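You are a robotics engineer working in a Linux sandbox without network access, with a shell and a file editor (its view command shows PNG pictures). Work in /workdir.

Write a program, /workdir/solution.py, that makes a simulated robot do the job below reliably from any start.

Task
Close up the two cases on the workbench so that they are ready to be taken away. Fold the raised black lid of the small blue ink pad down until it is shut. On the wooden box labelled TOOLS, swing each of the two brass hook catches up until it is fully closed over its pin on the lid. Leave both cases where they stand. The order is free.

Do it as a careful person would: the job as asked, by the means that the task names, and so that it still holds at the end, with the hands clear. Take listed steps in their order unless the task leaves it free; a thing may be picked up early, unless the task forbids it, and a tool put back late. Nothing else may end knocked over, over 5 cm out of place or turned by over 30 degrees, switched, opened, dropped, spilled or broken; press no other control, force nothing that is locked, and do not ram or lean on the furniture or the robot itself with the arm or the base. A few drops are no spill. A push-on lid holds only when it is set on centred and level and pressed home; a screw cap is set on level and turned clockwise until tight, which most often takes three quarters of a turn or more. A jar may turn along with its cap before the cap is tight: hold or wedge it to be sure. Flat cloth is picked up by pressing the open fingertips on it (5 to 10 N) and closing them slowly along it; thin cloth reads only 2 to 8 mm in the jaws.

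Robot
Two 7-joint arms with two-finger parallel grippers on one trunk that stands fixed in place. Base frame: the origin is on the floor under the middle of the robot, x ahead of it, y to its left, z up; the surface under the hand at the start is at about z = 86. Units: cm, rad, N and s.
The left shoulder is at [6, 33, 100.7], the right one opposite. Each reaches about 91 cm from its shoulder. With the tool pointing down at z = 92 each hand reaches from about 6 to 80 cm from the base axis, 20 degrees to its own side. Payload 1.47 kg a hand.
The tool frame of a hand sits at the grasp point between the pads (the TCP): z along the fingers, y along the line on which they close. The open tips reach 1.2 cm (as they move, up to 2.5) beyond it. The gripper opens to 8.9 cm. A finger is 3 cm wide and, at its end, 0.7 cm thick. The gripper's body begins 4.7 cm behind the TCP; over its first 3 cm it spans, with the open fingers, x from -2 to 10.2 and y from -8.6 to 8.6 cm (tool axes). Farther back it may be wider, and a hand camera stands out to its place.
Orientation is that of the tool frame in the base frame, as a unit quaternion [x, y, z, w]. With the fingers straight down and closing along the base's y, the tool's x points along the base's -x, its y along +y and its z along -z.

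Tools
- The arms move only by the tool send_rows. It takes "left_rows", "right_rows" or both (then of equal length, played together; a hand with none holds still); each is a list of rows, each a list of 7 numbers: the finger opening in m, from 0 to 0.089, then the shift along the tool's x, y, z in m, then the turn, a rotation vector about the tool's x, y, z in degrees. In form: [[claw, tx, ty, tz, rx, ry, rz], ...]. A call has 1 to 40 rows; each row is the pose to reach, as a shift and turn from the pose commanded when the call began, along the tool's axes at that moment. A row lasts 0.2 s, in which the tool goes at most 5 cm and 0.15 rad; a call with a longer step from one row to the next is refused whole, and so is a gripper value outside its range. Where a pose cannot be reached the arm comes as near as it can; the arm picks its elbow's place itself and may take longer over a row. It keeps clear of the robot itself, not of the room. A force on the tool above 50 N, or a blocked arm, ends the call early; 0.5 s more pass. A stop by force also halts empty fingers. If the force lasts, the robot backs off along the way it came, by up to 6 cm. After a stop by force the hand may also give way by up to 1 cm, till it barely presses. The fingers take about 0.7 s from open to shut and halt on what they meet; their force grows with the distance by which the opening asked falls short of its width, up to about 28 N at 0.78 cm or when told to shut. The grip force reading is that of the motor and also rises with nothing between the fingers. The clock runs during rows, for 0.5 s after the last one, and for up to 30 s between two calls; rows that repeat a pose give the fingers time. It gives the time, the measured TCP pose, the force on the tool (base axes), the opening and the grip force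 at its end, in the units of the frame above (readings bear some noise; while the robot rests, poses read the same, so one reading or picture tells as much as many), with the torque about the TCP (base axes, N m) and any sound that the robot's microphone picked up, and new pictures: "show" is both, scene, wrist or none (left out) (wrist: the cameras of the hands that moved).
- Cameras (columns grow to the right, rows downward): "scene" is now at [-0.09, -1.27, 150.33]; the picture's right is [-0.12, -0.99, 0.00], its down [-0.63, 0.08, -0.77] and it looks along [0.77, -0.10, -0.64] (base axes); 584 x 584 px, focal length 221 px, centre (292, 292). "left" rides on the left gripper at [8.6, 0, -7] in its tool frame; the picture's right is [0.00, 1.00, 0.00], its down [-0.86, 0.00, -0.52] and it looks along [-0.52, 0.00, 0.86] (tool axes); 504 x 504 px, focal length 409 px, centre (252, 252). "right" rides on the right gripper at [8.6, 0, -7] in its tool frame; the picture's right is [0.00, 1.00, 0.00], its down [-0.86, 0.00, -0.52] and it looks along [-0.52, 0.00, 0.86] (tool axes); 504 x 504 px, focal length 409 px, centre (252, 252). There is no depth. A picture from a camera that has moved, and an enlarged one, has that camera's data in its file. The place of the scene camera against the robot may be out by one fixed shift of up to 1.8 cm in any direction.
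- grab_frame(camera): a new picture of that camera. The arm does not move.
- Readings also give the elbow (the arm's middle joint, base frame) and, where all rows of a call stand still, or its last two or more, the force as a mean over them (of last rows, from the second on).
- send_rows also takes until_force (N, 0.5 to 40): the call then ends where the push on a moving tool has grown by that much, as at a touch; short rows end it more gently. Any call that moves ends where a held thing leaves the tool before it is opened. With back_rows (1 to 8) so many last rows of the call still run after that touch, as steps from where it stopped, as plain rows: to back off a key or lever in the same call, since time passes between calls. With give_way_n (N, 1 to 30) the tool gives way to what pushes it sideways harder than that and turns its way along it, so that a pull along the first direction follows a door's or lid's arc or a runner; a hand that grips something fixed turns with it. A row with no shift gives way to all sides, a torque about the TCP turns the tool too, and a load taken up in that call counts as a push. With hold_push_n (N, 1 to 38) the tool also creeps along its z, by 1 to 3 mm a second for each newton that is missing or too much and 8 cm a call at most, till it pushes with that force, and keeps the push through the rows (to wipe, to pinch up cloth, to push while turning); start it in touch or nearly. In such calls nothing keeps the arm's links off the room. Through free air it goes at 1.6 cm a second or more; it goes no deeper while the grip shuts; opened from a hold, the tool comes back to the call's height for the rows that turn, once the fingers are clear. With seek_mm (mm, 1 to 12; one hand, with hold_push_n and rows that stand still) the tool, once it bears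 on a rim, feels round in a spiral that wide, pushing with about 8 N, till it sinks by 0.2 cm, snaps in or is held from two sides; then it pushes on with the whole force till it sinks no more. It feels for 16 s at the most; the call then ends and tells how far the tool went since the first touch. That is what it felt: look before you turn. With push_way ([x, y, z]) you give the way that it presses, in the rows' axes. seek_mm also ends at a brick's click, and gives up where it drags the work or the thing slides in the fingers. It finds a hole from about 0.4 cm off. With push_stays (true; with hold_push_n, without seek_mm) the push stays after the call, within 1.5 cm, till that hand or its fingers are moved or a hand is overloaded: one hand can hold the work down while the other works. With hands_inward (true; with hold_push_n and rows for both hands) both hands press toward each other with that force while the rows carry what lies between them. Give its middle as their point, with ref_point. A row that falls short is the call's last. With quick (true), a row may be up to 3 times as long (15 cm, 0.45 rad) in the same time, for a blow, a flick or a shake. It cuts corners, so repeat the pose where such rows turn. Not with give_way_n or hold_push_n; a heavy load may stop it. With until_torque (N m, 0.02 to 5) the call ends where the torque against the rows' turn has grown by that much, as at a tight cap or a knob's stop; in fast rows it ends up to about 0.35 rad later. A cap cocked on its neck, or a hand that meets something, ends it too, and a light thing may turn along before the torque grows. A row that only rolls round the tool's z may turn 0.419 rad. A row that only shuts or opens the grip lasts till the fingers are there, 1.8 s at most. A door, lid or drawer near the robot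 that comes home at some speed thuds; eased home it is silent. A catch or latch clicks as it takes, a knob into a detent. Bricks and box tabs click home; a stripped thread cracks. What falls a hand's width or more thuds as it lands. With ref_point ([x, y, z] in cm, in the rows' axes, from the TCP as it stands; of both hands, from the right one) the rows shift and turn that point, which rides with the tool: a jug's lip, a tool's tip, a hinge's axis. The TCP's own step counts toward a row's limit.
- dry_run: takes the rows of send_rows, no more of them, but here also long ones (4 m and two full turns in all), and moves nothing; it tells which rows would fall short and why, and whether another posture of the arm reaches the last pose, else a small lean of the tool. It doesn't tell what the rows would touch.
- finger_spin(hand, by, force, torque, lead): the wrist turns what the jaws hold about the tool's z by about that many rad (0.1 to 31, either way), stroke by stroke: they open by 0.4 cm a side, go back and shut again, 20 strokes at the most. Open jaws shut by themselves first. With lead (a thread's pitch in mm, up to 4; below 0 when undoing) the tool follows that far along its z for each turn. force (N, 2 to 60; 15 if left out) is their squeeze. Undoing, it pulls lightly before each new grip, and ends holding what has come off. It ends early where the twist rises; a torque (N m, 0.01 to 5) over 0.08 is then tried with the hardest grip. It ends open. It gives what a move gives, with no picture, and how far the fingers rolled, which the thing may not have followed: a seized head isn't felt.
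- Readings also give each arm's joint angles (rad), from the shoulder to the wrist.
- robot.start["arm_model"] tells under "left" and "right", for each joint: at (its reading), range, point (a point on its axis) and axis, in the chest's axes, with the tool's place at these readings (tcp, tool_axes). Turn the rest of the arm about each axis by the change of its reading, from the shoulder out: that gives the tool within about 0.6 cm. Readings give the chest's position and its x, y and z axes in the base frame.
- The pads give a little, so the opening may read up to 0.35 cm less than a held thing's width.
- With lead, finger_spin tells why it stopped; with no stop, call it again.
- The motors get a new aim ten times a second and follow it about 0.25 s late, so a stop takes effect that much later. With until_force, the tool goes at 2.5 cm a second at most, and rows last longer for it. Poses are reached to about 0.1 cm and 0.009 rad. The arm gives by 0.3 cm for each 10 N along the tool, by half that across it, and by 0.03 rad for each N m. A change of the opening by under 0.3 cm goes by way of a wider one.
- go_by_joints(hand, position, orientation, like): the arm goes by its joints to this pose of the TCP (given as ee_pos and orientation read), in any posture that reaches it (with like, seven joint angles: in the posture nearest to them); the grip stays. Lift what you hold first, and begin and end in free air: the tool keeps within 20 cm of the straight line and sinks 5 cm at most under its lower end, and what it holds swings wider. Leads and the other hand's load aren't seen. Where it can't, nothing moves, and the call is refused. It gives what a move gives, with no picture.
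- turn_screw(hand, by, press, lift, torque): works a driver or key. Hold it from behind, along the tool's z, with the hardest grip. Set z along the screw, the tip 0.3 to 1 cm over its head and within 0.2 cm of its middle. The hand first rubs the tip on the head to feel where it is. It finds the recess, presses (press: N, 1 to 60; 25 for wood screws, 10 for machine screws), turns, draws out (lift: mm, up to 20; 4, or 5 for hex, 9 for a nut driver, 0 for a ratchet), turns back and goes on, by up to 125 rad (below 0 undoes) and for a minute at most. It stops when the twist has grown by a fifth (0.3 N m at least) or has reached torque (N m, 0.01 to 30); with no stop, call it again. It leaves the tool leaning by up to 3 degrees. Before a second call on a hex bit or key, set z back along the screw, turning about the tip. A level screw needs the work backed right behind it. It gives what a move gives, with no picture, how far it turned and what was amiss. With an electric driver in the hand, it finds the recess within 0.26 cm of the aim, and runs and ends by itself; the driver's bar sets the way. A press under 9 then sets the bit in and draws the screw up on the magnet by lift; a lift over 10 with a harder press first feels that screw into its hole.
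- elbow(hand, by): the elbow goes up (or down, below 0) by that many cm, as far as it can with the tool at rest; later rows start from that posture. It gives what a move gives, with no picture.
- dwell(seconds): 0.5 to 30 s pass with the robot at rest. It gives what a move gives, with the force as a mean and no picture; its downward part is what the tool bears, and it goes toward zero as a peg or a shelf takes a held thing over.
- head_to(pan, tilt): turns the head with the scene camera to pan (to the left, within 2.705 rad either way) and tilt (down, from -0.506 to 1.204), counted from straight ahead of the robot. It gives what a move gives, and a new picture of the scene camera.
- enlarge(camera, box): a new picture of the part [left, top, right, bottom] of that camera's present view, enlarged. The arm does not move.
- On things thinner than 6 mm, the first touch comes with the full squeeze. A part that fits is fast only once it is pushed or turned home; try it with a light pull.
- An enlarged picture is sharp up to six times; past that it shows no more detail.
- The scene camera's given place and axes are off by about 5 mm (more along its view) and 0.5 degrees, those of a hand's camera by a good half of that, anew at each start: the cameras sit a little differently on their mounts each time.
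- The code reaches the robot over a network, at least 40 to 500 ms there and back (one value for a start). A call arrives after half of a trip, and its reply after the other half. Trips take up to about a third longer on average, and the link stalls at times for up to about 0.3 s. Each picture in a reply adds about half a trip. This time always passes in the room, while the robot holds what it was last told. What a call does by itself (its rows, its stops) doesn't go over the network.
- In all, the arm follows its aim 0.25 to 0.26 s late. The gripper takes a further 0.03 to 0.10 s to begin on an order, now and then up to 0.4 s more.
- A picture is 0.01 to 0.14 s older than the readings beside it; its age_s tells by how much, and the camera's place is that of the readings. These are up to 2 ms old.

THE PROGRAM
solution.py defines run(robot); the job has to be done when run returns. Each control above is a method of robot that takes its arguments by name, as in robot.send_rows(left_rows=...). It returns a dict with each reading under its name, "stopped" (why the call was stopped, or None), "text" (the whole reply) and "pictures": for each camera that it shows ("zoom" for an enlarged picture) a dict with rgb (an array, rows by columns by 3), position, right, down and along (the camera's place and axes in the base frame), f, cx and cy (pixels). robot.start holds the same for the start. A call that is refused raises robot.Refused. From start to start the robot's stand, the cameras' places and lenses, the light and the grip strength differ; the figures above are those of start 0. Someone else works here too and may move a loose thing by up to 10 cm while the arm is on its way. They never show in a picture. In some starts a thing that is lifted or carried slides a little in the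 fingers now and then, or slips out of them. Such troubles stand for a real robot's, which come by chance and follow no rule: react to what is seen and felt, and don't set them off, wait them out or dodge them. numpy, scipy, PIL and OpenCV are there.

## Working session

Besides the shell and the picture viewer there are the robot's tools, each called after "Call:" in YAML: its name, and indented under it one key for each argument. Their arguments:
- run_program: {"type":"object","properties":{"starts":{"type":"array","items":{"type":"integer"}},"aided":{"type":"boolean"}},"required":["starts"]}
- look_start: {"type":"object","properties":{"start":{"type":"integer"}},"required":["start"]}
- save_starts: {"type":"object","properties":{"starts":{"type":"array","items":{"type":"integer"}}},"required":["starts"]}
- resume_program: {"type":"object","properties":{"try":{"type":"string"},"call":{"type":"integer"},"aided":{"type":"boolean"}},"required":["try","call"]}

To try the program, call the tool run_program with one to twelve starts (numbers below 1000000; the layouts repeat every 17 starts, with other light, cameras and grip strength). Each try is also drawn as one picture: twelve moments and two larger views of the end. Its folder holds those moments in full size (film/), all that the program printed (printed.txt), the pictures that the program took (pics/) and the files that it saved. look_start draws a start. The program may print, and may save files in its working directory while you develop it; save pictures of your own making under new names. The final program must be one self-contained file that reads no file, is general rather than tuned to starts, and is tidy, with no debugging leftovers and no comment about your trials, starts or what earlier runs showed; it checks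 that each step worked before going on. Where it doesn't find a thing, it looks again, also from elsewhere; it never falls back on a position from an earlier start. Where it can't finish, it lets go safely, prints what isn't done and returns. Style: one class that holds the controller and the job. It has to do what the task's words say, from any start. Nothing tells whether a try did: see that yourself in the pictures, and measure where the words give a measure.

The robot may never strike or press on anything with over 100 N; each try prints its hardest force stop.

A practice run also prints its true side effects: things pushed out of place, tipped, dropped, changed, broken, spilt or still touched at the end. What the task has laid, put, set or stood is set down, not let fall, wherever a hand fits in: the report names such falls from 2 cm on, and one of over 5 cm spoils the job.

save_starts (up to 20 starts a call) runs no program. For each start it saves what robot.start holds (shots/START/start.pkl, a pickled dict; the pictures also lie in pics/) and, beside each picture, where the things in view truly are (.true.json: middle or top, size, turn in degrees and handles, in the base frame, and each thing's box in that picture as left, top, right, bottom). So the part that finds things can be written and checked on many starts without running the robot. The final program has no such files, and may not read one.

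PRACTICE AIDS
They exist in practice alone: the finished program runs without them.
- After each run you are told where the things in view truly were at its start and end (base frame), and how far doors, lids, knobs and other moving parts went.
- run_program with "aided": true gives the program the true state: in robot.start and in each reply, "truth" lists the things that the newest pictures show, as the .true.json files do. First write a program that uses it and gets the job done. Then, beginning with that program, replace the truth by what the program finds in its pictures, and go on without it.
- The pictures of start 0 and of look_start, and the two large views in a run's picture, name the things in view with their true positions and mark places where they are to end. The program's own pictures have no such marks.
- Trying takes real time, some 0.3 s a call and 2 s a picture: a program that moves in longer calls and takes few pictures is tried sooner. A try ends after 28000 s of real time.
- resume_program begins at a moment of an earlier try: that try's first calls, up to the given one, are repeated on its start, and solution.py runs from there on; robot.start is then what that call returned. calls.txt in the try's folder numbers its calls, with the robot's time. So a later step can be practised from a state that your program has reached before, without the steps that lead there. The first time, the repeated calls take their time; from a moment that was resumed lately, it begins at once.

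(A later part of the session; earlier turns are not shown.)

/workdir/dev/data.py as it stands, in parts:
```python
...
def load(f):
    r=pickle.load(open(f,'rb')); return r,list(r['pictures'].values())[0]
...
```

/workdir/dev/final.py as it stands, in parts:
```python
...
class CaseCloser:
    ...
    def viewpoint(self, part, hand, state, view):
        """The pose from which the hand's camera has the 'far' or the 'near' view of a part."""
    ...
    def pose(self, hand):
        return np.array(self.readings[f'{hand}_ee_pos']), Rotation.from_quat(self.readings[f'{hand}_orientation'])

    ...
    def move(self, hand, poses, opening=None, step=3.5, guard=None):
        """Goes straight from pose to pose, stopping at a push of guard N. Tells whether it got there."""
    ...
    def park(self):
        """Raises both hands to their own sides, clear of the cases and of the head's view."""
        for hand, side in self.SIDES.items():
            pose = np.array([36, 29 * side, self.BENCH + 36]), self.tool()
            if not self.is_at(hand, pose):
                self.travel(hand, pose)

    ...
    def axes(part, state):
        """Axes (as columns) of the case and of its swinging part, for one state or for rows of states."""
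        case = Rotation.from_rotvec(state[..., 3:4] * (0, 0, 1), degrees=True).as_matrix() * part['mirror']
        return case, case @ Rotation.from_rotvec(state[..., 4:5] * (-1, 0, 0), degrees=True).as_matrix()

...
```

Call:
run_program:
  starts: [22,23,24,25,26,27,28,29]

```text
start 22: the program ran to its end; ended at 124 s after 41 calls; force stops 0; side effects: none; picture: runs/012_start22/film.png
truly, at the start (base frame, cm): ink pad lid middle [42.0, 4.5, 91.5], turned to 100.2 degrees (shut 0.0, open 150.0); left tool box catch middle [57.7, 17.1, 99.6], turned to 70.0 degrees (shut 0.0, open 70.0); right tool box catch middle [57.7, -13.1, 99.6], turned to 70.0 degrees (shut 0.0, open 70.0); ink pad middle [42.0, 0.0, 86.8], turned 0.0 degrees; tool box lid middle [67.9, 2.0, 103.5], turned to -0.0 degrees (shut 0.0, open 105.0); tool box middle [68.4, 2.0, 94.5], turned -90.0 degrees
truly, at the end (base frame, cm): ink pad lid middle [42.0, 0.0, 87.7], turned to -0.0 degrees (shut 0.0, open 150.0); left tool box catch middle [57.7, 15.2, 101.9], turned to 0.0 degrees (shut 0.0, open 70.0); right tool box catch middle [57.7, -11.2, 101.9], turned to 0.0 degrees (shut 0.0, open 70.0)
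truly, parts that move: ink pad lid turns from 0 (shut) to 150 (open) degrees: 100.2 at the start, -0 to 100.2 on the way, -0 at the end; left tool box catch turns from 0 (shut) to 70 (open) degrees: 70 at the start, -0 to 70 on the way, 0 at the end; right tool box catch turns from 0 (shut) to 70 (open) degrees: 70 at the start, -0 to 70 on the way, 0 at the end; tool box lid turns from 0 (shut) to 105 (open) degrees: -0 at the start, -0 to -0 on the way, -0 at the end
ink pad lid: shut
right hook: shut
left hook: shut

start 23: the program ran to its end; ended at 128 s after 41 calls; force stops 0; side effects: none; picture: runs/012_start23/film.png
truly, at the start (base frame, cm): ink pad lid middle [42.0, -0.5, 91.5], turned to 100.2 degrees (shut 0.0, open 150.0); left tool box catch middle [57.7, 12.0, 99.6], turned to 70.0 degrees (shut 0.0, open 70.0); right tool box catch middle [57.7, -18.1, 99.6], turned to 70.0 degrees (shut 0.0, open 70.0); tool box lid middle [67.9, -3.0, 103.5], turned to -0.0 degrees (shut 0.0, open 105.0); ink pad middle [42.0, -5.0, 86.8], turned 0.0 degrees
truly, at the end (base frame, cm): ink pad lid middle [41.9, -5.2, 87.7], turned to -0.0 degrees (shut 0.0, open 150.0); left tool box catch middle [57.7, 10.2, 101.9], turned to 0.0 degrees (shut 0.0, open 70.0); right tool box catch middle [57.7, -16.2, 101.9], turned to 0.0 degrees (shut 0.0, open 70.0); ink pad middle [41.9, -4.9, 86.8], turned 0.0 degrees; tool box lid middle [67.9, -3.0, 103.5], turned to -0.0 degrees (shut 0.0, open 105.0)
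truly, parts that move: ink pad lid turns from 0 (shut) to 150 (open) degrees: 100.2 at the start, -0 to 100.2 on the way, -0 at the end; left tool box catch turns from 0 (shut) to 70 (open) degrees: 70 at the start, -0 to 70 on the way, 0 at the end; right tool box catch turns from 0 (shut) to 70 (open) degrees: 70 at the start, -0 to 70 on the way, 0 at the end; tool box lid turns from 0 (shut) to 105 (open) degrees: -0 at the start, -0 to -0 on the way, -0 at the end
ink pad lid: shut
right hook: shut
left hook: shut

start 24: the program ran to its end; ended at 162 s after 47 calls; force stops 0; side effects: none; picture: runs/012_start24/film.png
truly, at the start (base frame, cm): ink pad lid middle [42.0, 9.5, 91.5], turned to 100.2 degrees (shut 0.0, open 150.0); left tool box catch middle [57.7, 22.1, 99.6], turned to 70.0 degrees (shut 0.0, open 70.0); right tool box catch middle [57.7, -8.1, 99.6], turned to 70.0 degrees (shut 0.0, open 70.0); ink pad middle [42.0, 5.0, 86.8], turned 0.0 degrees; tool box lid middle [67.9, 7.0, 103.5], turned to -0.0 degrees (shut 0.0, open 105.0); tool box middle [68.4, 7.0, 94.5], turned -90.0 degrees
truly, at the end (base frame, cm): ink pad lid middle [42.0, 4.9, 87.7], turned to -0.0 degrees (shut 0.0, open 150.0); left tool box catch middle [57.7, 20.2, 101.9], turned to 0.0 degrees (shut 0.0, open 70.0); right tool box catch middle [57.7, -6.2, 101.9], turned to 0.0 degrees (shut 0.0, open 70.0); ink pad middle [42.0, 5.2, 86.8], turned 0.0 degrees; tool box lid middle [67.9, 7.0, 103.5], turned to -0.0 degrees (shut 0.0, open 105.0)
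truly, parts that move: ink pad lid turns from 0 (shut) to 150 (open) degrees: 100.2 at the start, -0 to 100.2 on the way, -0 at the end; left tool box catch turns from 0 (shut) to 70 (open) degrees: 70 at the start, -0 to 70 on the way, 0 at the end; right tool box catch turns from 0 (shut) to 70 (open) degrees: 70 at the start, -0 to 70 on the way, 0 at the end; tool box lid turns from 0 (shut) to 105 (open) degrees: -0 at the start, -0 to -0 on the way, -0 at the end
ink pad lid: shut
right hook: shut
left hook: shut

start 25: the program ran to its end; ended at 165 s after 59 calls; force stops 0; side effects: none; picture: runs/012_start25/film.png
truly, at the start (base frame, cm): ink pad lid middle [42.0, 4.5, 91.5], turned to 100.2 degrees (shut 0.0, open 150.0); left tool box catch middle [57.7, 17.0, 99.6], turned to 70.0 degrees (shut 0.0, open 70.0); right tool box catch middle [57.7, -13.1, 99.6], turned to 70.0 degrees (shut 0.0, open 70.0); ink pad middle [42.0, 0.0, 86.8], turned 0.0 degrees; tool box lid middle [67.9, 2.0, 103.5], turned to -0.0 degrees (shut 0.0, open 105.0); tool box middle [68.4, 2.0, 94.5], turned -90.0 degrees
truly, at the end (base frame, cm): ink pad lid middle [42.0, -0.1, 87.7], turned to -0.0 degrees (shut 0.0, open 150.0); left tool box catch middle [57.7, 15.2, 101.9], turned to 0.0 degrees (shut 0.0, open 70.0); right tool box catch middle [57.7, -11.2, 101.9], turned to 0.0 degrees (shut 0.0, open 70.0)
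truly, parts that move: ink pad lid turns from 0 (shut) to 150 (open) degrees: 100.2 at the start, -0 to 100.2 on the way, -0 at the end; left tool box catch turns from 0 (shut) to 70 (open) degrees: 70 at the start, -0 to 70 on the way, 0 at the end; right tool box catch turns from 0 (shut) to 70 (open) degrees: 70 at the start, -0 to 70 on the way, 0 at the end; tool box lid turns from 0 (shut) to 105 (open) degrees: -0 at the start, -0 to -0 on the way, -0 at the end
ink pad lid: shut
right hook: shut
left hook: shut

start 26: the program ran to its end; ended at 152 s after 47 calls; force stops 0; side effects: none; picture: runs/012_start26/film.png
truly, at the start (base frame, cm): ink pad lid middle [42.0, 9.5, 91.5], turned to 100.2 degrees (shut 0.0, open 150.0); left tool box catch middle [57.7, 22.0, 99.6], turned to 70.0 degrees (shut 0.0, open 70.0); right tool box catch middle [57.7, -8.1, 99.6], turned to 70.0 degrees (shut 0.0, open 70.0); ink pad middle [42.0, 5.0, 86.8], turned 0.0 degrees; tool box lid middle [67.9, 7.0, 103.5], turned to -0.0 degrees (shut 0.0, open 105.0); tool box middle [68.4, 7.0, 94.5], turned -90.0 degrees
truly, at the end (base frame, cm): ink pad lid middle [42.0, 4.9, 87.7], turned to -0.0 degrees (shut 0.0, open 150.0); left tool box catch middle [57.7, 20.2, 101.9], turned to 0.0 degrees (shut 0.0, open 70.0); right tool box catch middle [57.7, -6.2, 101.9], turned to 0.0 degrees (shut 0.0, open 70.0); tool box lid middle [67.9, 7.0, 103.5], turned to -0.0 degrees (shut 0.0, open 105.0); ink pad middle [42.0, 5.1, 86.8], turned 0.0 degrees
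truly, parts that move: ink pad lid turns from 0 (shut) to 150 (open) degrees: 100.2 at the start, -0 to 100.2 on the way, -0 at the end; left tool box catch turns from 0 (shut) to 70 (open) degrees: 70 at the start, -0 to 70 on the way, 0 at the end; right tool box catch turns from 0 (shut) to 70 (open) degrees: 70 at the start, -0 to 70 on the way, 0 at the end; tool box lid turns from 0 (shut) to 105 (open) degrees: -0 at the start, -0 to -0 on the way, -0 at the end
ink pad lid: shut
right hook: shut
left hook: shut

start 27: the program ran to its end; ended at 123 s after 41 calls; force stops 0; side effects: none; picture: runs/012_start27/film.png
truly, at the start (base frame, cm): ink pad lid middle [42.0, 4.5, 91.5], turned to 100.2 degrees (shut 0.0, open 150.0); left tool box catch middle [57.7, 17.0, 99.6], turned to 70.0 degrees (shut 0.0, open 70.0); right tool box catch middle [57.7, -13.1, 99.6], turned to 70.0 degrees (shut 0.0, open 70.0); ink pad middle [42.0, 0.0, 86.8], turned 0.0 degrees; tool box lid middle [67.9, 2.0, 103.5], turned to -0.0 degrees (shut 0.0, open 105.0); tool box middle [68.4, 2.0, 94.5], turned -90.0 degrees
truly, at the end (base frame, cm): ink pad lid middle [42.0, 0.0, 87.7], turned to -0.0 degrees (shut 0.0, open 150.0); left tool box catch middle [57.7, 15.2, 101.9], turned to 0.0 degrees (shut 0.0, open 70.0); right tool box catch middle [57.7, -11.2, 101.9], turned to 0.0 degrees (shut 0.0, open 70.0)
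truly, parts that move: ink pad lid turns from 0 (shut) to 150 (open) degrees: 100.2 at the start, -0 to 100.2 on the way, -0 at the end; left tool box catch turns from 0 (shut) to 70 (open) degrees: 70 at the start, -0 to 70 on the way, 0 at the end; right tool box catch turns from 0 (shut) to 70 (open) degrees: 70 at the start, -0 to 70 on the way, 0 at the end; tool box lid turns from 0 (shut) to 105 (open) degrees: -0 at the start, -0 to -0 on the way, -0 at the end
ink pad lid: shut
right hook: shut
left hook: shut

start 28: the program ran to its end; ended at 124 s after 41 calls; force stops 0; side effects: none; picture: runs/012_start28/film.png
truly, at the start (base frame, cm): ink pad lid middle [42.0, 9.5, 91.5], turned to 100.2 degrees (shut 0.0, open 150.0); left tool box catch middle [57.7, 22.0, 99.6], turned to 70.0 degrees (shut 0.0, open 70.0); right tool box catch middle [57.7, -8.1, 99.6], turned to 70.0 degrees (shut 0.0, open 70.0); tool box lid middle [67.9, 7.0, 103.5], turned to -0.0 degrees (shut 0.0, open 105.0); ink pad middle [42.0, 5.0, 86.8], turned 0.0 degrees
truly, at the end (base frame, cm): ink pad lid middle [42.0, 5.0, 87.7], turned to -0.0 degrees (shut 0.0, open 150.0); left tool box catch middle [57.7, 20.2, 101.9], turned to 0.0 degrees (shut 0.0, open 70.0); right tool box catch middle [57.7, -6.2, 101.9], turned to 0.0 degrees (shut 0.0, open 70.0); tool box lid middle [67.9, 7.0, 103.5], turned to -0.0 degrees (shut 0.0, open 105.0); ink pad middle [42.0, 5.2, 86.8], turned 0.0 degrees
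truly, parts that move: ink pad lid turns from 0 (shut) to 150 (open) degrees: 100.2 at the start, -0 to 100.2 on the way, -0 at the end; left tool box catch turns from 0 (shut) to 70 (open) degrees: 70 at the start, -0 to 70 on the way, 0 at the end; right tool box catch turns from 0 (shut) to 70 (open) degrees: 70 at the start, -0 to 70 on the way, 0 at the end; tool box lid turns from 0 (shut) to 105 (open) degrees: -0 at the start, -0 to -0 on the way, -0 at the end
ink pad lid: shut
right hook: shut
left hook: shut

start 29: the program ran to its end; ended at 123 s after 41 calls; force stops 0; side effects: none; picture: runs/012_start29/film.png
truly, at the start (base frame, cm): ink pad lid middle [42.0, 4.5, 91.5], turned to 100.2 degrees (shut 0.0, open 150.0); left tool box catch middle [57.7, 17.1, 99.6], turned to 70.0 degrees (shut 0.0, open 70.0); right tool box catch middle [57.7, -13.1, 99.6], turned to 70.0 degrees (shut 0.0, open 70.0); ink pad middle [42.0, 0.0, 86.8], turned 0.0 degrees; tool box lid middle [67.9, 2.0, 103.5], turned to -0.0 degrees (shut 0.0, open 105.0); tool box middle [68.4, 2.0, 94.5], turned -90.0 degrees
truly, at the end (base frame, cm): ink pad lid middle [41.9, 0.0, 87.7], turned to -0.0 degrees (shut 0.0, open 150.0); left tool box catch middle [57.7, 15.2, 101.9], turned to 0.0 degrees (shut 0.0, open 70.0); right tool box catch middle [57.7, -11.2, 101.9], turned to 0.0 degrees (shut 0.0, open 70.0)
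truly, parts that move: ink pad lid turns from 0 (shut) to 150 (open) degrees: 100.2 at the start, -0 to 100.2 on the way, -0 at the end; left tool box catch turns from 0 (shut) to 70 (open) degrees: 70 at the start, -0 to 70 on the way, 0 at the end; right tool box catch turns from 0 (shut) to 70 (open) degrees: 70 at the start, -0 to 70 on the way, 0 at the end; tool box lid turns from 0 (shut) to 105 (open) degrees: -0 at the start, -0 to -0 on the way, -0 at the end
ink pad lid: shut
right hook: shut
left hook: shut
```

```bash
cd /workdir && for s in 24 25 26; do echo == $s; grep -v "MOVE.*True" runs/012_start$s/log.txt | sed 's/ q \[.*//' | cut -c1-230; done
```

```text
== 24
3.7 LOC 1 ink pad lid [ 42.06   8.12  87.6    0.23 101.67] | [(68, 0.71, 0, 102), (43, 0.51, 180, 91)] 87.6
10.7 LOC 2 ink pad lid [ 41.9    8.42  87.6   -0.01 101.34] | [(113, 0.66, 0, 101), (113, 0.66, 0, 101), (68, 0.38, 180, 82)] 87.6
18.6 LOC 3 ink pad lid [ 41.72   8.43  87.6   -0.22 100.35] | [(198, 0.69, 0, 100), (183, 0.69, 0, 100), (115, 0.27, 180, 134)] 87.6
44.3 LOC 4 ink pad lid [41.77  8.68 87.6  -0.45 -0.57] | [(102, 0.76, 0, -1), (98, 0.75, 0, 0), (50, 0.52, 180, 21), (30, 0.37, 0, 84)] 87.6
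51.5 LOC 5 right hook [ 58.41  -6.01 100.64   0.62  70.51] | [(115, 0.41, 1, 71)] 100.64
58.1 LOC 6 right hook [57.9  -5.8  99.4  -0.18 69.41] | [(151, 0.53, 0, 69), (151, 0.53, 0, 69), (-18, 0.16, -1, 2), (-48, 0.14, -1, 90)] 99.4
69.1 LOC 7 right hook [57.83 -5.74 99.4   0.17 69.88] | [(182, 0.64, 0, 70), (-8, 0.03, -52, 8)] 99.4
88.0 MOVE right 36 {'guard': 4} False goal [ 54.06  -7.16 102.66] err [ 0.01 -0.28 -0.06] 0.004 F [-0.2, 0.5, -0.1] stopped in row 36 (right hand): the force on the tool change
92.9 LOC 8 right hook [57.89 -5.75 99.4   0.15 -0.14] | [(150, 0.63, 0, 0), (-999, 0.0, -54, -1)] 99.4
98.4 LOC 9 left hook [ 58.23  19.01 100.66   0.49  71.68] | [(111, 0.39, 0, 72), (-21, 0.15, 90, 33)] 100.66
105.3 LOC 10 left hook [58.26 19.67 99.4  -0.3  69.88] | [(154, 0.56, 0, 70), (153, 0.56, 0, 70)] 99.4
115.2 LOC 11 left hook [58.19 19.68 99.4  -0.63 69.53] | [(163, 0.63, -1, 70), (98, 0.25, -80, 21)] 99.4
130.0 MOVE left 36 {'guard': 4} False goal [ 54.44  21.13 102.66] err [ 0.05  2.3  -1.  ] 0.004 F [0.7, -0.2, 0.3] stopped in row 17 (left hand): the force on the tool changed
135.4 LOC 12 left hook [58.21 19.68 99.4  -0.44 26.11] | [(151, 0.58, 0, 26), (74, 0.23, -80, 48)] 99.4
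151.5 MOVE left 27 {'guard': 5} False goal [ 54.45  21.12 102.66] err [ 0.01  0.41 -0.  ] 0.004 F [0.4, 1.4, 0.3] stopped in row 27 (left hand): the force on the tool changed
156.2 LOC 13 left hook [58.18 19.65 99.4  -0.36 -0.55] | [(140, 0.6, 0, -1), (67, 0.29, -80, 45), (24, 0.39, 90, -1)] 99.4
== 25
2.9 LOC 1 ink pad lid [ 42.33   2.68  87.6   -0.28 101.99] | [(56, 0.7, 0, 102), (37, 0.51, -179, 86)] 87.6
8.2 LOC 2 ink pad lid [ 41.53   3.8   87.6    0.48 101.31] | [(85, 0.6, 0, 101), (85, 0.6, 1, 101), (43, 0.38, -180, 87)] 87.6
15.8 LOC 3 ink pad lid [ 41.58   3.81  87.6    0.55 100.59] | [(176, 0.63, 1, 101), (175, 0.63, 1, 101), (99, 0.35, -179, 144)] 87.6
28.3 MOVE right 35 {'step': 2, 'guard': 3} False goal [41.67 -5.59 89.37] err [-0.01  1.92  1.14] 0.005 F [-0.4, 0.2, 1.9] stopped in row 25 (right hand): the force on the tool change
35.1 LOC 4 ink pad lid [41.56  4.03 87.6   0.64 -0.4 ] | [(82, 0.76, 1, 0), (81, 0.76, 1, 0), (54, 0.55, -179, 18), (21, 0.39, 1, 36)] 87.6
40.6 LOC 5 right hook [ 58.35 -11.63 101.4    0.62  73.53] | [(75, 0.36, 1, 74)] 101.4
45.9 LOC 6 right hook [ 58.04 -10.39  99.4    0.57  69.01] | [(122, 0.49, 1, 69), (120, 0.48, 1, 70)] 99.4
54.2 LOC 7 right hook [ 58.35 -10.38  99.4    1.44  68.76] | [(138, 0.58, 1, 69), (-15, 0.01, -57, 56)] 99.4
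67.7 MOVE right 36 {'guard': 4} False goal [ 54.61 -11.88 102.66] err [-0.07 -2.61 -1.48] 0.008 F [0.3, -0.9, -0.4] stopped in row 16 (right hand): the force on the tool change
72.4 LOC 8 right hook [ 58.24 -10.39  99.4    0.66  29.58] | [(128, 0.5, 1, 30)] 99.4
83.5 MOVE right 28 {'guard': 5} False goal [ 54.48 -11.84 102.66] err [-0.03 -1.71 -0.7 ] 0.003 F [1.1, 0.0, 1.4] stopped in row 14 (right hand): the force on the tool change
87.8 LOC 9 right hook [ 58.27 -10.4   99.4    0.74  17.47] | [(126, 0.5, 1, 17), (4, 0.02, -63, 59)] 99.4
99.7 MOVE right 25 {'guard': 6} False goal [ 54.52 -11.86 102.66] err [-0.05 -0.89 -0.11] 0.004 F [-2.3, -0.7, -0.4] stopped in row 18 (right hand): the force on the tool change
103.6 LOC 10 right hook [ 58.32 -10.4   99.4    1.1    6.19] | [(120, 0.53, 1, 6), (2, 0.01, -62, 57)] 99.4
116.1 MOVE right 23 {'guard': 7} False goal [ 54.57 -11.88 102.66] err [-0.15 -0.65 -0.07] 0.007 F [0.1, -1.3, -0.3] stopped in row 22 (right hand): the force on the tool change
120.2 LOC 11 right hook [ 58.28 -10.37  99.4    0.84  -1.18] | [(118, 0.56, 1, -1)] 99.4
123.8 LOC 12 left hook [ 57.82  13.49 101.73  -0.    72.19] | [(100, 0.36, 0, 72)] 101.73
128.6 LOC 13 left hook [58.07 14.38 99.4  -0.2  70.03] | [(122, 0.5, 0, 70), (121, 0.5, 0, 70), (-41, 0.03, 0, 26), (-107, 0.07, 7, 48)] 99.4
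140.3 LOC 14 left hook [58.38 14.55 99.4  -0.34 69.39] | [(179, 0.63, 0, 69), (25, 0.2, -77, 50)] 99.4
155.4 MOVE left 36 {'guard': 4} False goal [ 54.62  15.98 102.66] err [-0.06  1.09 -0.21] 0.009 F [0.0, 2.1, 0.4] stopped in row 29 (left hand): the force on the tool changed
159.5 LOC 15 left hook [58.37 14.53 99.4  -0.2  -0.48] | [(146, 0.6, 0, 0), (25, 0.25, -7, 88), (17, 0.27, -80, 33), (-18, 0.18, 85, 94)] 99.4
== 26
3.4 LOC 1 ink pad lid [ 42.21   9.49  87.6   -0.08 102.05] | [(59, 0.71, 0, 102), (36, 0.37, 180, 95)] 87.6
9.9 LOC 2 ink pad lid [ 42.19   8.69  87.6   -0.24 101.36] | [(100, 0.63, 0, 101), (99, 0.62, 0, 101), (66, 0.46, 180, 82)] 87.6
17.6 LOC 3 ink pad lid [ 42.13   8.69  87.6   -0.15 100.38] | [(190, 0.71, 0, 100), (189, 0.72, 0, 100), (116, 0.26, 180, 126)] 87.6
32.6 MOVE right 35 {'step': 2, 'guard': 3} False goal [42.1  -0.72 89.37] err [0.02 1.83 1.15] 0.002 F [-0.4, 0.4, 1.0] stopped in row 26 (right hand): the force on the tool change
39.9 LOC 4 ink pad lid [42.12  8.97 87.6  -0.12 -0.78] | [(84, 0.75, 0, -1), (83, 0.75, 0, -1), (45, 0.52, 180, 18), (31, 0.37, 0, 38)] 87.6
45.8 LOC 5 right hook [58.26 -4.71 99.4   0.52 71.55] | [(108, 0.38, 1, 72), (-29, 0.16, 0, 0)] 99.4
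52.9 LOC 6 right hook [58.49 -5.46 99.4  -0.23 69.75] | [(146, 0.52, 0, 70), (146, 0.53, 0, 70)] 99.4
62.2 LOC 7 right hook [58.55 -5.47 99.4   0.22 70.19] | [(175, 0.63, 0, 70), (26, 0.2, 0, 98), (-999, 0.0, -53, 0)] 99.4
79.2 MOVE right 36 {'guard': 4} False goal [ 54.79  -6.9  102.66] err [-0.13 -1.23 -0.27] 0.003 F [-0.6, -0.2, 0.3] stopped in row 27 (right hand): the force on the tool change
83.9 LOC 8 right hook [58.6  -5.47 99.4   0.29 -0.08] | [(140, 0.69, 0, 0), (-999, 0.0, -53, 0)] 99.4
89.3 LOC 9 left hook [57.99 20.33 99.4   0.31 70.89] | [(111, 0.4, 0, 71), (-42, 0.14, 0, 79)] 99.4
96.3 LOC 10 left hook [58.4  19.65 99.4  -0.27 70.33] | [(134, 0.53, 0, 70), (133, 0.53, 0, 70), (-60, 0.05, 1, 3)] 99.4
106.0 LOC 11 left hook [58.25 19.6  99.4  -0.3  69.38] | [(145, 0.61, 0, 69), (53, 0.11, -78, 99), (-999, 0.0, 57, -1)] 99.4
121.3 MOVE left 36 {'guard': 4} False goal [ 54.49  21.03 102.66] err [-0.04  1.68 -0.5 ] 0.007 F [-0.8, -0.4, 0.5] stopped in row 21 (left hand): the force on the tool changed
126.2 LOC 12 left hook [58.21 19.59 99.4   0.03 17.4 ] | [(137, 0.53, 0, 17), (-6, 0.12, 59, 0), (-13, 0.16, -69, 33)] 99.4
141.3 MOVE left 25 {'guard': 5} False goal [ 54.44  21.   102.66] err [-0.01  0.48  0.04] 0.001 F [0.9, 1.4, 0.3] stopped in row 24 (left hand): the force on the tool changed
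145.9 LOC 13 left hook [58.16 19.57 99.4   0.2  -0.48] | [(120, 0.58, 0, 0), (49, 0.2, -79, 99), (44, 0.29, -4, 92), (-999, 0.0, 55, 0)] 99.4
```

View /workdir/runs/012_start25/film.png

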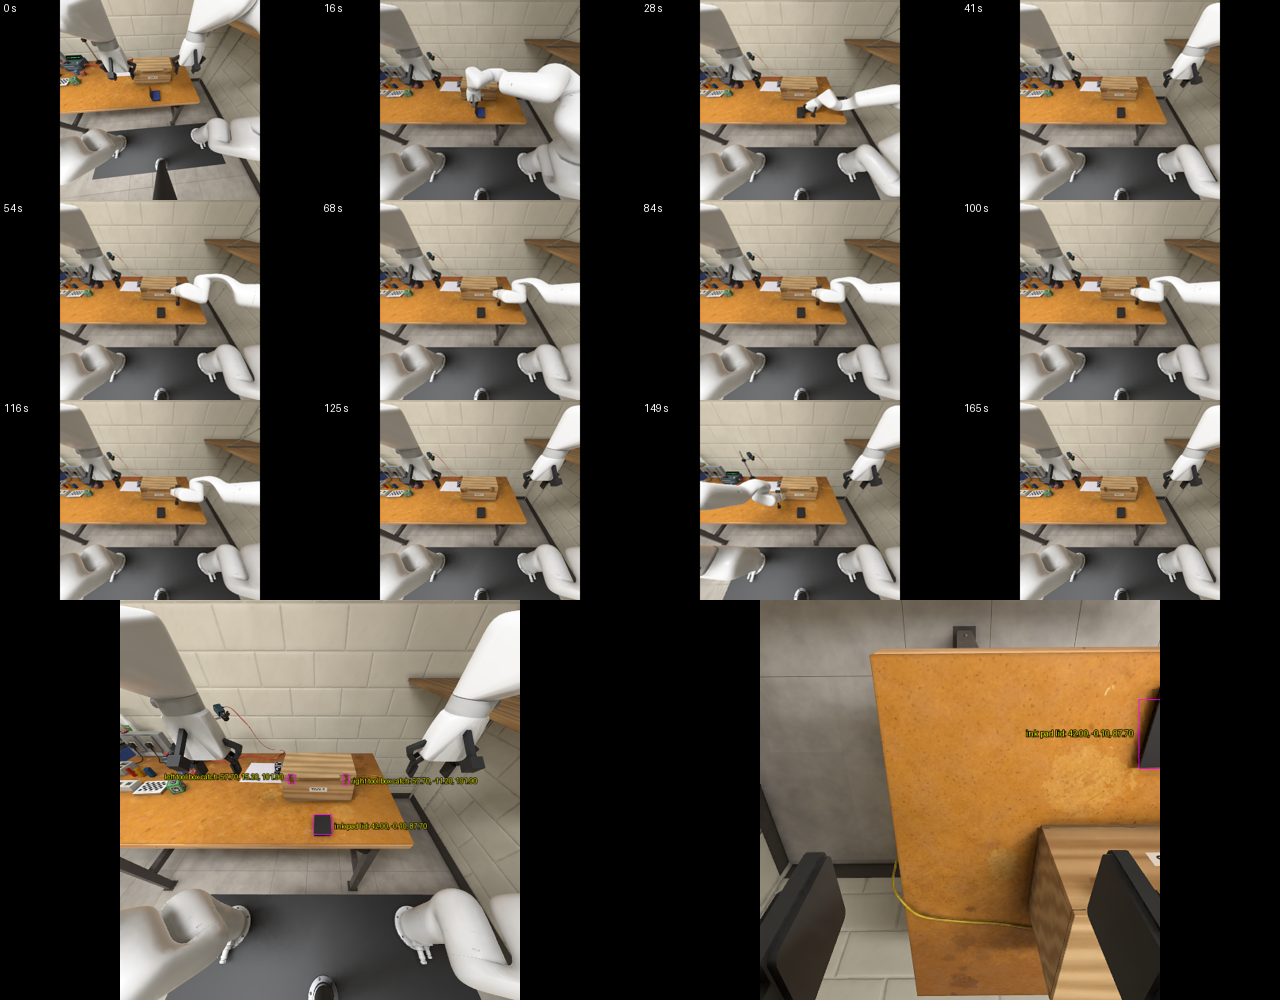

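```bash
cd /workdir && cut -c1-420 runs/012_start25/calls.txt | sed -n '9,26p'; for s in 22 23 24 25 26 27 28 29; do grep "MOVE.* 35 " runs/012_start$s/log.txt | sed 's/ q \[.*\]//' | cut -c1-200;  grep "MOVE.* 36 " runs/012_start$s/log.txt | sed 's/ q \[.*\]//' | cut -c1-140; done
```

```text
9 19.0 s send_rows
10 21.5 s send_rows
11 28.3 s send_rows
12 29.9 s send_rows
13 35.1 s send_rows
14 35.2 s grab_frame
15 40.6 s send_rows
16 41.8 s head_to
17 41.9 s enlarge
18 45.9 s send_rows
19 46.0 s grab_frame
20 54.2 s send_rows
21 54.3 s grab_frame
22 61.0 s send_rows
23 64.0 s send_rows
24 67.7 s send_rows
25 69.3 s send_rows
26 72.4 s send_rows
29.5 MOVE right 35 {'step': 2, 'guard': 3} False goal [41.29 -5.64 89.37] err [-0.04  1.69  0.92] 0.006 F [0.3, -0.3, 0.4] stopped in row 27 (right hand): the force on the tool change 
73.0 MOVE right 36 {'guard': 4} False goal [ 54.34 -11.78 102.66] err [ 0.09 -0.71  0.03] 0.004 F [-0.7, -1.9, 0.7] stopped in row 33 (right
114.4 MOVE left 36 {'guard': 4} False goal [ 54.53  16.18 102.66] err [ 0.07  0.94 -0.19] 0.004 F [-0.1, 1.4, 0.8] stopped in row 31 (left h
29.8 MOVE right 35 {'step': 2, 'guard': 3} False goal [ 42.07 -10.61  89.37] err [0.14 1.83 1.18] 0.004 F [-1.2, -0.1, 2.8] stopped in row 26 (right hand): the force on the tool change 
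75.1 MOVE right 36 {'guard': 4} False goal [ 54.7  -16.89 102.66] err [-0.02 -1.23 -0.24] 0.005 F [0.2, -0.6, -0.9] stopped in row 28 (right
117.8 MOVE left 36 {'guard': 4} False goal [ 54.89  11.02 102.66] err [-0.03  1.11 -0.11] 0.005 F [0.1, 0.3, -0.2] stopped in row 29 (left h
35.9 MOVE right 35 {'step': 2, 'guard': 3} True goal [41.69 -0.97 89.37] err [ 0.02  0.09 -0.  ] 0.005 F [0.4, -1.4, 0.4]  THUD
88.0 MOVE right 36 {'guard': 4} False goal [ 54.06  -7.16 102.66] err [ 0.01 -0.28 -0.06] 0.004 F [-0.2, 0.5, -0.1] stopped in row 36 (right
130.0 MOVE left 36 {'guard': 4} False goal [ 54.44  21.13 102.66] err [ 0.05  2.3  -1.  ] 0.004 F [0.7, -0.2, 0.3] stopped in row 17 (left h
28.3 MOVE right 35 {'step': 2, 'guard': 3} False goal [41.67 -5.59 89.37] err [-0.01  1.92  1.14] 0.005 F [-0.4, 0.2, 1.9] stopped in row 25 (right hand): the force on the tool change 
67.7 MOVE right 36 {'guard': 4} False goal [ 54.61 -11.88 102.66] err [-0.07 -2.61 -1.48] 0.008 F [0.3, -0.9, -0.4] stopped in row 16 (right
155.4 MOVE left 36 {'guard': 4} False goal [ 54.62  15.98 102.66] err [-0.06  1.09 -0.21] 0.009 F [0.0, 2.1, 0.4] stopped in row 29 (left ha
32.6 MOVE right 35 {'step': 2, 'guard': 3} False goal [42.1  -0.72 89.37] err [0.02 1.83 1.15] 0.002 F [-0.4, 0.4, 1.0] stopped in row 26 (right hand): the force on the tool change 
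79.2 MOVE right 36 {'guard': 4} False goal [ 54.79  -6.9  102.66] err [-0.13 -1.23 -0.27] 0.003 F [-0.6, -0.2, 0.3] stopped in row 27 (right
121.3 MOVE left 36 {'guard': 4} False goal [ 54.49  21.03 102.66] err [-0.04  1.68 -0.5 ] 0.007 F [-0.8, -0.4, 0.5] stopped in row 21 (left 
29.8 MOVE right 35 {'step': 2, 'guard': 3} False goal [41.94 -5.76 89.37] err [0.1  1.72 1.05] 0.009 F [-0.2, 0.1, 0.2] stopped in row 27 (right hand): the force on the tool change 
72.7 MOVE right 36 {'guard': 4} False goal [ 54.67 -11.98 102.66] err [-0.15 -1.13 -0.22] 0.008 F [-0.2, -1.2, 0.5] stopped in row 29 (right
114.4 MOVE left 36 {'guard': 4} False goal [ 54.44  16.03 102.66] err [-0.01  0.46  0.01] 0.008 F [0.3, 2.1, 0.1] stopped in row 34 (left ha
31.0 MOVE right 35 {'step': 2, 'guard': 3} False goal [41.57 -0.78 89.37] err [0.03 1.86 0.99] 0.007 F [0.3, 0.2, -0.8] stopped in row 26 (right hand): the force on the tool change 
74.7 MOVE right 36 {'guard': 4} False goal [ 54.35  -6.94 102.66] err [ 0.04 -0.56 -0.02] 0.008 F [-1.1, -1.7, 0.8] stopped in row 34 (right
114.2 MOVE left 36 {'guard': 4} False goal [ 54.55  20.78 102.66] err [ 0.03  1.33 -0.18] 0.009 F [-0.4, 1.1, 0.2] stopped in row 28 (left h
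31.0 MOVE right 35 {'step': 2, 'guard': 3} True goal [41.98 -6.16 89.37] err [-0.16  0.06  0.05] 0.005 F [-0.6, 0.6, -0.9]  THUD
74.5 MOVE right 36 {'guard': 4} False goal [ 55.08 -12.41 102.66] err [-0.05 -0.69 -0.02] 0.009 F [-0.1, -1.0, 1.0] stopped in row 33 (right
114.0 MOVE left 36 {'guard': 4} False goal [ 54.64  15.75 102.66] err [ 0.15  1.36 -0.27] 0.009 F [-0.3, 0.5, 0.1] stopped in row 28 (left h
```

```bash
cd /workdir && cat > dev/exp1.py <<'EOF'


np.set_printoptions(precision=2,suppress=True,linewidth=200)
class X(CaseCloser):
    def truth(s,name,rep):
        T={t['name']:t for t in rep['truth']}
        if name=='ink pad lid':
            t=T[name]; ax=np.array(t['axis']); return np.r_[t['pivot'],np.degrees(np.arctan2(-ax[1],-ax[0])),t['now']]
        side=name.split()[0]; t=T[side+' tool box catch']; n=np.array(t['axis'])*(1 if side=='left' else -1)
        return np.r_[t['pivot'],np.degrees(np.arctan2(-n[1],-n[0])),t['now']]
def run(robot):
    s=X(robot); s.park(); rep=robot.head_to(pan=0,tilt=.8)
    part=s.parts[0]; state=s.truth(part['name'],rep); hand='right'; side=-1
    hk=s.truth('right hook',rep)
    s.move(hand,[s.viewpoint(part,hand,state,'near')],2.6)
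    def around_edge(angle, depth, off_middle):
        tool = s.tool(state[3], lean=side * np.interp(angle, (25, 90, 110, 150), (-40, 0, 0, 30)))
        edge = state[:3] + s.axes(part, np.r_[state[:4], angle])[1] @ (0, -s.LID_LENGTH, 0)
        return edge - tool.apply((0, side * off_middle, s.FINGERTIP - depth)), tool
    s.move(hand,[around_edge(100,1.8,0)],step=1)
    f=lambda a: around_edge(a,np.interp(a,(-7,13,50),(-.5,1.6,1.8)),1.3)
    s.move(hand,[f(a) for a in np.linspace(90,15,16)],step=2,guard=3)
    for a in (13,10,8,6,4,2,0,-2,-4,-7):
        ok=s.move(hand,[f(a)],step=.1,guard=3); L=s.readings
        print(a,ok,'err',s.pose(hand)[0]-f(a)[0],L['right_ft_force'],L['right_finger_gap'],'thud' in L['text'],s.truth(part['name'],robot.grab_frame(camera=hand)))
    p,t=s.pose(hand); s.move(hand,[(p+t.apply((0,0,-5)),t)]); s.park()
    part=s.parts[1]; state=hk
    s.move(hand,[s.viewpoint(part,hand,state,'near')])
    tool = s.tool(state[3], pitch=55); finger_edge = tool.apply((-1.5, -1.3 * side, 0.5))
    def at_tab(angle, clearance=0.0):
        tab = (2.5 + clearance, 1.3, np.interp(angle, (0, 70), (4.0, 3.2)))
        return state[:3] + s.axes(part, np.r_[state[:4], angle])[1] @ tab - finger_edge, tool
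    s.move(hand,[at_tab(95,3.5)],0); s.move(hand,[at_tab(95)],step=1)
    for a in (80,70,60,50,40,30,20,15,10,5,2,0,-3,-6):
        ok=s.move(hand,[at_tab(a)],step=.3,guard=4); L=s.readings
        print(a,ok,'err',s.pose(hand)[0]-at_tab(a)[0],L['right_ft_force'],s.truth(part['name'],robot.grab_frame(camera=hand)),L['stopped'] or '')
EOF
cat dev/final.py dev/exp1.py > solution.py
```

```text
(no output)
```

Call:
run_program:
  starts: [25]
  aided: true

```text
start 25: the program ran to its end; ended at 53 s after 59 calls; force stops 0; side effects: tool box catch right is still touched; picture: runs/013_start25/film.png
truly, at the start (base frame, cm): ink pad lid middle [42.0, 4.5, 91.5], turned to 100.2 degrees (shut 0.0, open 150.0); left tool box catch middle [57.7, 17.0, 99.6], turned to 70.0 degrees (shut 0.0, open 70.0); right tool box catch middle [57.7, -13.1, 99.6], turned to 70.0 degrees (shut 0.0, open 70.0); ink pad middle [42.0, 0.0, 86.8], turned 0.0 degrees; tool box lid middle [67.9, 2.0, 103.5], turned to -0.0 degrees (shut 0.0, open 105.0); tool box middle [68.4, 2.0, 94.5], turned -90.0 degrees
truly, at the end (base frame, cm): ink pad lid middle [41.9, 0.2, 87.7], turned to -0.0 degrees (shut 0.0, open 150.0); left tool box catch middle [57.7, 17.0, 99.6], turned to 70.0 degrees (shut 0.0, open 70.0); right tool box catch middle [57.7, -11.2, 101.9], turned to -0.0 degrees (shut 0.0, open 70.0); tool box lid middle [67.9, 2.0, 103.5], turned to -0.0 degrees (shut 0.0, open 105.0); tool box middle [68.4, 2.0, 94.5], turned -90.0 degrees; ink pad middle [41.9, 0.5, 86.8], turned 0.0 degrees; sensor cable middle [78.8, -27.5, 76.7]
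truly, parts that move: ink pad lid turns from 0 (shut) to 150 (open) degrees: 100.2 at the start, -0 to 100.2 on the way, -0 at the end; left tool box catch turns from 0 (shut) to 70 (open) degrees: 70 at the start, 70 to 70 on the way, 70 at the end; right tool box catch turns from 0 (shut) to 70 (open) degrees: 70 at the start, -0 to 70 on the way, -0 at the end; tool box lid turns from 0 (shut) to 105 (open) degrees: -0 at the start, -0 to -0 on the way, -0 at the end
13 True err [-0.01 -0.02  0.06] [0.0, 0.4, -0.3] 2.55 False [42.   3.8 87.6 -0.  11.8]
10 True err [ 0.   -0.01 -0.02] [0.2, 0.1, -0.9] 2.55 False [41.9  3.9 87.6 -0.   7.5]
8 True err [-0.01 -0.04  0.02] [0.6, -0.3, 0.8] 2.55 False [41.9  4.  87.6 -0.   4.7]
6 True err [-0.1   0.03 -0.02] [-0.3, -0.5, -0.4] 2.55 False [41.9  4.1 87.6 -0.   2.6]
4 True err [0.03 0.1  0.07] [-0.1, 0.4, -1.0] 2.55 True [41.9  4.2 87.6 -0.  -0. ]
2 True err [ 0.   -0.08 -0.13] [-0.6, 0.3, 0.4] 2.55 False [41.9  4.2 87.6 -0.  -0. ]
0 True err [-0.01  0.07 -0.  ] [0.1, 0.1, 0.4] 2.55 False [41.9  4.2 87.6 -0.  -0. ]
-2 True err [0.05 0.01 0.08] [0.2, -0.7, -0.4] 2.55 False [41.9  4.2 87.6 -0.  -0. ]
-4 True err [ 0.05 -0.   -0.  ] [0.0, -0.2, 1.1] 2.55 False [41.9  4.2 87.6 -0.  -0. ]
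-7 True err [-0.12  0.06  0.06] [0.0, 0.6, 0.9] 2.55 False [41.9  4.2 87.6 -0.  -0. ]
80 True err [-0.12  0.01 -0.03] [0.2, 0.1, -0.7] [ 58.4 -10.5  99.4   0.   70. ] 
70 True err [ 0.09 -0.02  0.08] [-0.1, 0.6, -0.7] [ 58.4 -10.5  99.4   0.   70. ] 
60 True err [-0.03  0.01 -0.01] [-0.4, -0.3, -1.3] [ 58.4 -10.5  99.4   0.   66.8] 
50 True err [ 0.02 -0.03  0.11] [-0.9, 0.0, -0.6] [ 58.4 -10.5  99.4   0.   57. ] 
40 True err [0.03 0.04 0.04] [-0.5, -0.5, 0.2] [ 58.4 -10.5  99.4   0.   47.9] 
30 True err [-0.02  0.03 -0.18] [-0.7, -0.4, -2.1] [ 58.4 -10.5  99.4   0.   40.9] 
20 True err [ 0.08 -0.03  0.02] [0.2, -2.0, -0.1] [ 58.4 -10.5  99.4   0.   25.9] 
15 True err [-0.06 -0.01 -0.09] [-0.7, -2.5, -0.1] [ 58.4 -10.5  99.4   0.   20.8] 
10 True err [-0.12  0.03 -0.02] [-1.6, -1.3, -0.6] [ 58.4 -10.5  99.4   0.   12.7] 
5 True err [ 0.1  0.1 -0. ] [-0.5, -0.4, -0.6] [ 58.4 -10.5  99.4   0.    4.4] 
2 True err [-0.01 -0.07 -0.01] [0.1, -1.1, 0.3] [ 58.4 -10.5  99.4   0.    3.4] 
0 True err [-0.01 -0.02  0.07] [-0.1, -2.1, 1.0] [ 58.4 -10.5  99.4   0.    0.2] 
-3 False err [ 0.01 -0.2   0.02] [0.2, 0.0, -0.2] [ 58.4 -10.5  99.4   0.   -0. ] stopped in row 1 (right hand): the force on the tool changed by as much as was asked; the commanded pose now lies on the row's line, as far along as the tool got
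-6 False err [ 0.01 -0.43 -0.04] [0.3, -0.4, 1.3] [ 58.4 -10.5  99.4   0.   -0. ] stopped in row 2 (right hand): the force on the tool changed by as much as was asked; the commanded pose now lies on the row's line, as far along as the tool got
```

```bash
cd /workdir && cat > dev/exp2.py <<'EOF'


np.set_printoptions(precision=2,suppress=True,linewidth=200)
class X(CaseCloser):
    def truth(s,name,rep):
        T={t['name']:t for t in rep['truth']}
        if name=='ink pad lid':
            t=T[name]; ax=np.array(t['axis']); return np.r_[t['pivot'],np.degrees(np.arctan2(-ax[1],-ax[0])),t['now']]
        side=name.split()[0]; t=T[side+' tool box catch']; n=np.array(t['axis'])*(1 if side=='left' else -1)
        return np.r_[t['pivot'],np.degrees(np.arctan2(-n[1],-n[0])),t['now']]
def run(robot):
    s=X(robot); s.park(); rep=robot.head_to(pan=0,tilt=.8)
    part=s.parts[0]; state=s.truth(part['name'],rep); hand='right'; side=-1
    s.move(hand,[s.viewpoint(part,hand,state,'near')],2.6)
    def around_edge(angle, depth, off_middle, lean=40):
        tool = s.tool(state[3], lean=side * np.interp(angle, (25, 90, 110, 150), (-lean, 0, 0, 30)))
        edge = state[:3] + s.axes(part, np.r_[state[:4], angle])[1] @ (0, -s.LID_LENGTH, 0)
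        return edge - tool.apply((0, side * off_middle, s.FINGERTIP - depth)), tool
    s.move(hand,[around_edge(100,1.8,0)],step=1)
    f=lambda a,d: around_edge(a,d,1.3)
    s.move(hand,[f(a,1.6) for a in np.linspace(90,25,14)],step=2,guard=3)
    def show(tag):
        L=s.readings; print(tag,L['right_ft_force'],'thud' in L['text'],s.truth(part['name'],robot.grab_frame(camera=hand)))
    show('25'); s.readings=robot.dwell(seconds=5); show('25 dwell')
    for a,d in ((20,1.2),(15,1.0),(15,1.0),(12,.8),(10,.7),(8,.6),(6,.6),(4,.6),(2,.6),(0,.6),(-2,.6),(-4,.6)):
        s.move(hand,[f(a,d)],step=.1,guard=3); show((a,d))
        if a==15: s.readings=robot.dwell(seconds=3)
    robot.enlarge(camera='right',box=[150,200,400,450])
    p,t=s.pose(hand); s.move(hand,[(p+t.apply((0,0,-5)),t)])
EOF
cat dev/final.py dev/exp2.py > solution.py
```

```text
(no output)
```

Call:
run_program:
  starts: [25]
  aided: true

```text
start 25: the program ran to its end; ended at 46 s after 37 calls; force stops 0; side effects: none; picture: runs/014_start25/film.png
truly, at the start (base frame, cm): ink pad lid middle [42.0, 4.5, 91.5], turned to 100.2 degrees (shut 0.0, open 150.0); left tool box catch middle [57.7, 17.0, 99.6], turned to 70.0 degrees (shut 0.0, open 70.0); right tool box catch middle [57.7, -13.1, 99.6], turned to 70.0 degrees (shut 0.0, open 70.0); ink pad middle [42.0, 0.0, 86.8], turned 0.0 degrees; tool box lid middle [67.9, 2.0, 103.5], turned to -0.0 degrees (shut 0.0, open 105.0); tool box middle [68.4, 2.0, 94.5], turned -90.0 degrees
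truly, at the end (base frame, cm): ink pad lid middle [41.9, 0.2, 87.7], turned to -0.0 degrees (shut 0.0, open 150.0); left tool box catch middle [57.7, 17.0, 99.6], turned to 70.0 degrees (shut 0.0, open 70.0); right tool box catch middle [57.7, -13.1, 99.6], turned to 70.0 degrees (shut 0.0, open 70.0); ink pad middle [41.9, 0.5, 86.8], turned 0.0 degrees; tool box middle [68.4, 2.0, 94.5], turned -90.0 degrees; tool box lid middle [67.9, 2.0, 103.5], turned to -0.0 degrees (shut 0.0, open 105.0)
truly, parts that move: ink pad lid turns from 0 (shut) to 150 (open) degrees: 100.2 at the start, -0 to 100.2 on the way, -0 at the end; left tool box catch turns from 0 (shut) to 70 (open) degrees: 70 at the start, 70 to 70 on the way, 70 at the end; right tool box catch turns from 0 (shut) to 70 (open) degrees: 70 at the start, 70 to 70 on the way, 70 at the end; tool box lid turns from 0 (shut) to 105 (open) degrees: -0 at the start, -0 to -0 on the way, -0 at the end
25 [0.2, 0.5, 0.5] False [42.   3.8 87.6 -0.  23.5]
25 dwell [0.4, 0.3, 0.2] False [42.   3.8 87.6 -0.  23.6]
(20, 1.2) [-0.1, 0.2, 0.7] False [42.   3.8 87.6 -0.  18.3]
(15, 1.0) [0.1, 0.8, 0.1] False [42.    4.   87.6  -0.57 13.3 ]
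(15, 1.0) [0.2, 0.1, -0.5] False [41.9  4.  87.6 -0.  11.2]
(12, 0.8) [0.1, -0.1, 0.3] False [42.   4.1 87.6 -0.   9.3]
(10, 0.7) [-0.5, -0.5, 0.1] False [41.9  4.2 87.6 -0.   7.1]
(8, 0.6) [-0.2, 0.7, 0.1] True [41.9  4.2 87.6 -0.  -0. ]
(6, 0.6) [-0.7, 0.6, -0.4] False [41.9  4.2 87.6 -0.  -0. ]
(4, 0.6) [-0.6, -1.0, 0.1] False [41.9  4.2 87.6 -0.  -0. ]
(2, 0.6) [-0.1, 0.1, 0.7] False [41.9  4.2 87.6 -0.  -0. ]
(0, 0.6) [-0.3, -0.3, 0.5] False [41.9  4.2 87.6 -0.  -0. ]
(-2, 0.6) [-0.9, 0.5, -0.1] False [41.9  4.2 87.6 -0.  -0. ]
(-4, 0.6) [-0.1, -0.6, 0.4] False [41.9  4.2 87.6 -0.  -0. ]
```

```bash
cd /workdir && python3 - <<'EOF'
s=open('dev/exp2.py').read()
s=s.replace("lean=40","lean=50")
s=s.replace("((20,1.2),(15,1.0),(15,1.0),(12,.8),(10,.7),(8,.6),(6,.6),(4,.6),(2,.6),(0,.6),(-2,.6),(-4,.6))","((20,1.4),(15,1.2),(15,1.2),(12,1.1),(10,1),(8,.9),(6,.8),(4,.7),(2,.6),(1,.5),(0,.45),(-2,.3),(-4,.1))")
s=s.replace("print(tag,L['right_ft_force'],","print(tag,L['right_ft_force'],L['right_elbow'],L['right_joint angles'],")
open('dev/exp2.py','w').write(s)
EOF
cat dev/final.py dev/exp2.py > solution.py; python3 - <<'EOF'
import pickle
s=pickle.load(open('/workdir/shots/0/start.pkl','rb'))
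m=s['arm_model']['right']; print(m)
EOF
```

```text
{'at': [1.20306, -0.63233, -0.45693, 1.91166, -0.27105, 1.80293, -2.37976], 'range': [[-3.05433, 3.05433], [-2.02458, 2.05949], [-3.05433, 3.05433], [-0.05236, 3.15905], [-3.05433, 3.05433], [-1.65806, 3.10669], [-3.05433, 3.05433]], 'point': [[6.0, -33.0, 0.0], [6.0, -33.0, 0.0], [-0.23, -49.16, 23.64], [3.3, -46.44, 26.42], [27.61, -26.13, 41.57], [27.61, -26.13, 41.57], [33.11, -20.89, 31.87]], 'axis': [[0.0, 0.0, 1.0], [-0.9331, 0.3596, 0.0], [-0.2125, -0.5515, 0.8067], [-0.7095, 0.6547, 0.2607], [0.7043, 0.6715, 0.2302], [-0.6901, 0.7237, 0.0001], [0.0, 0.0002, -1.0]], 'slides': [False, False, False, False, False, False, False], 'tcp': [33.11, -20.88, 16.89], 'tool_axes': [[-1.0, 0.0002, 0.0], [0.0002, 1.0, 0.0002], [0.0, 0.0002, -1.0]]}
```

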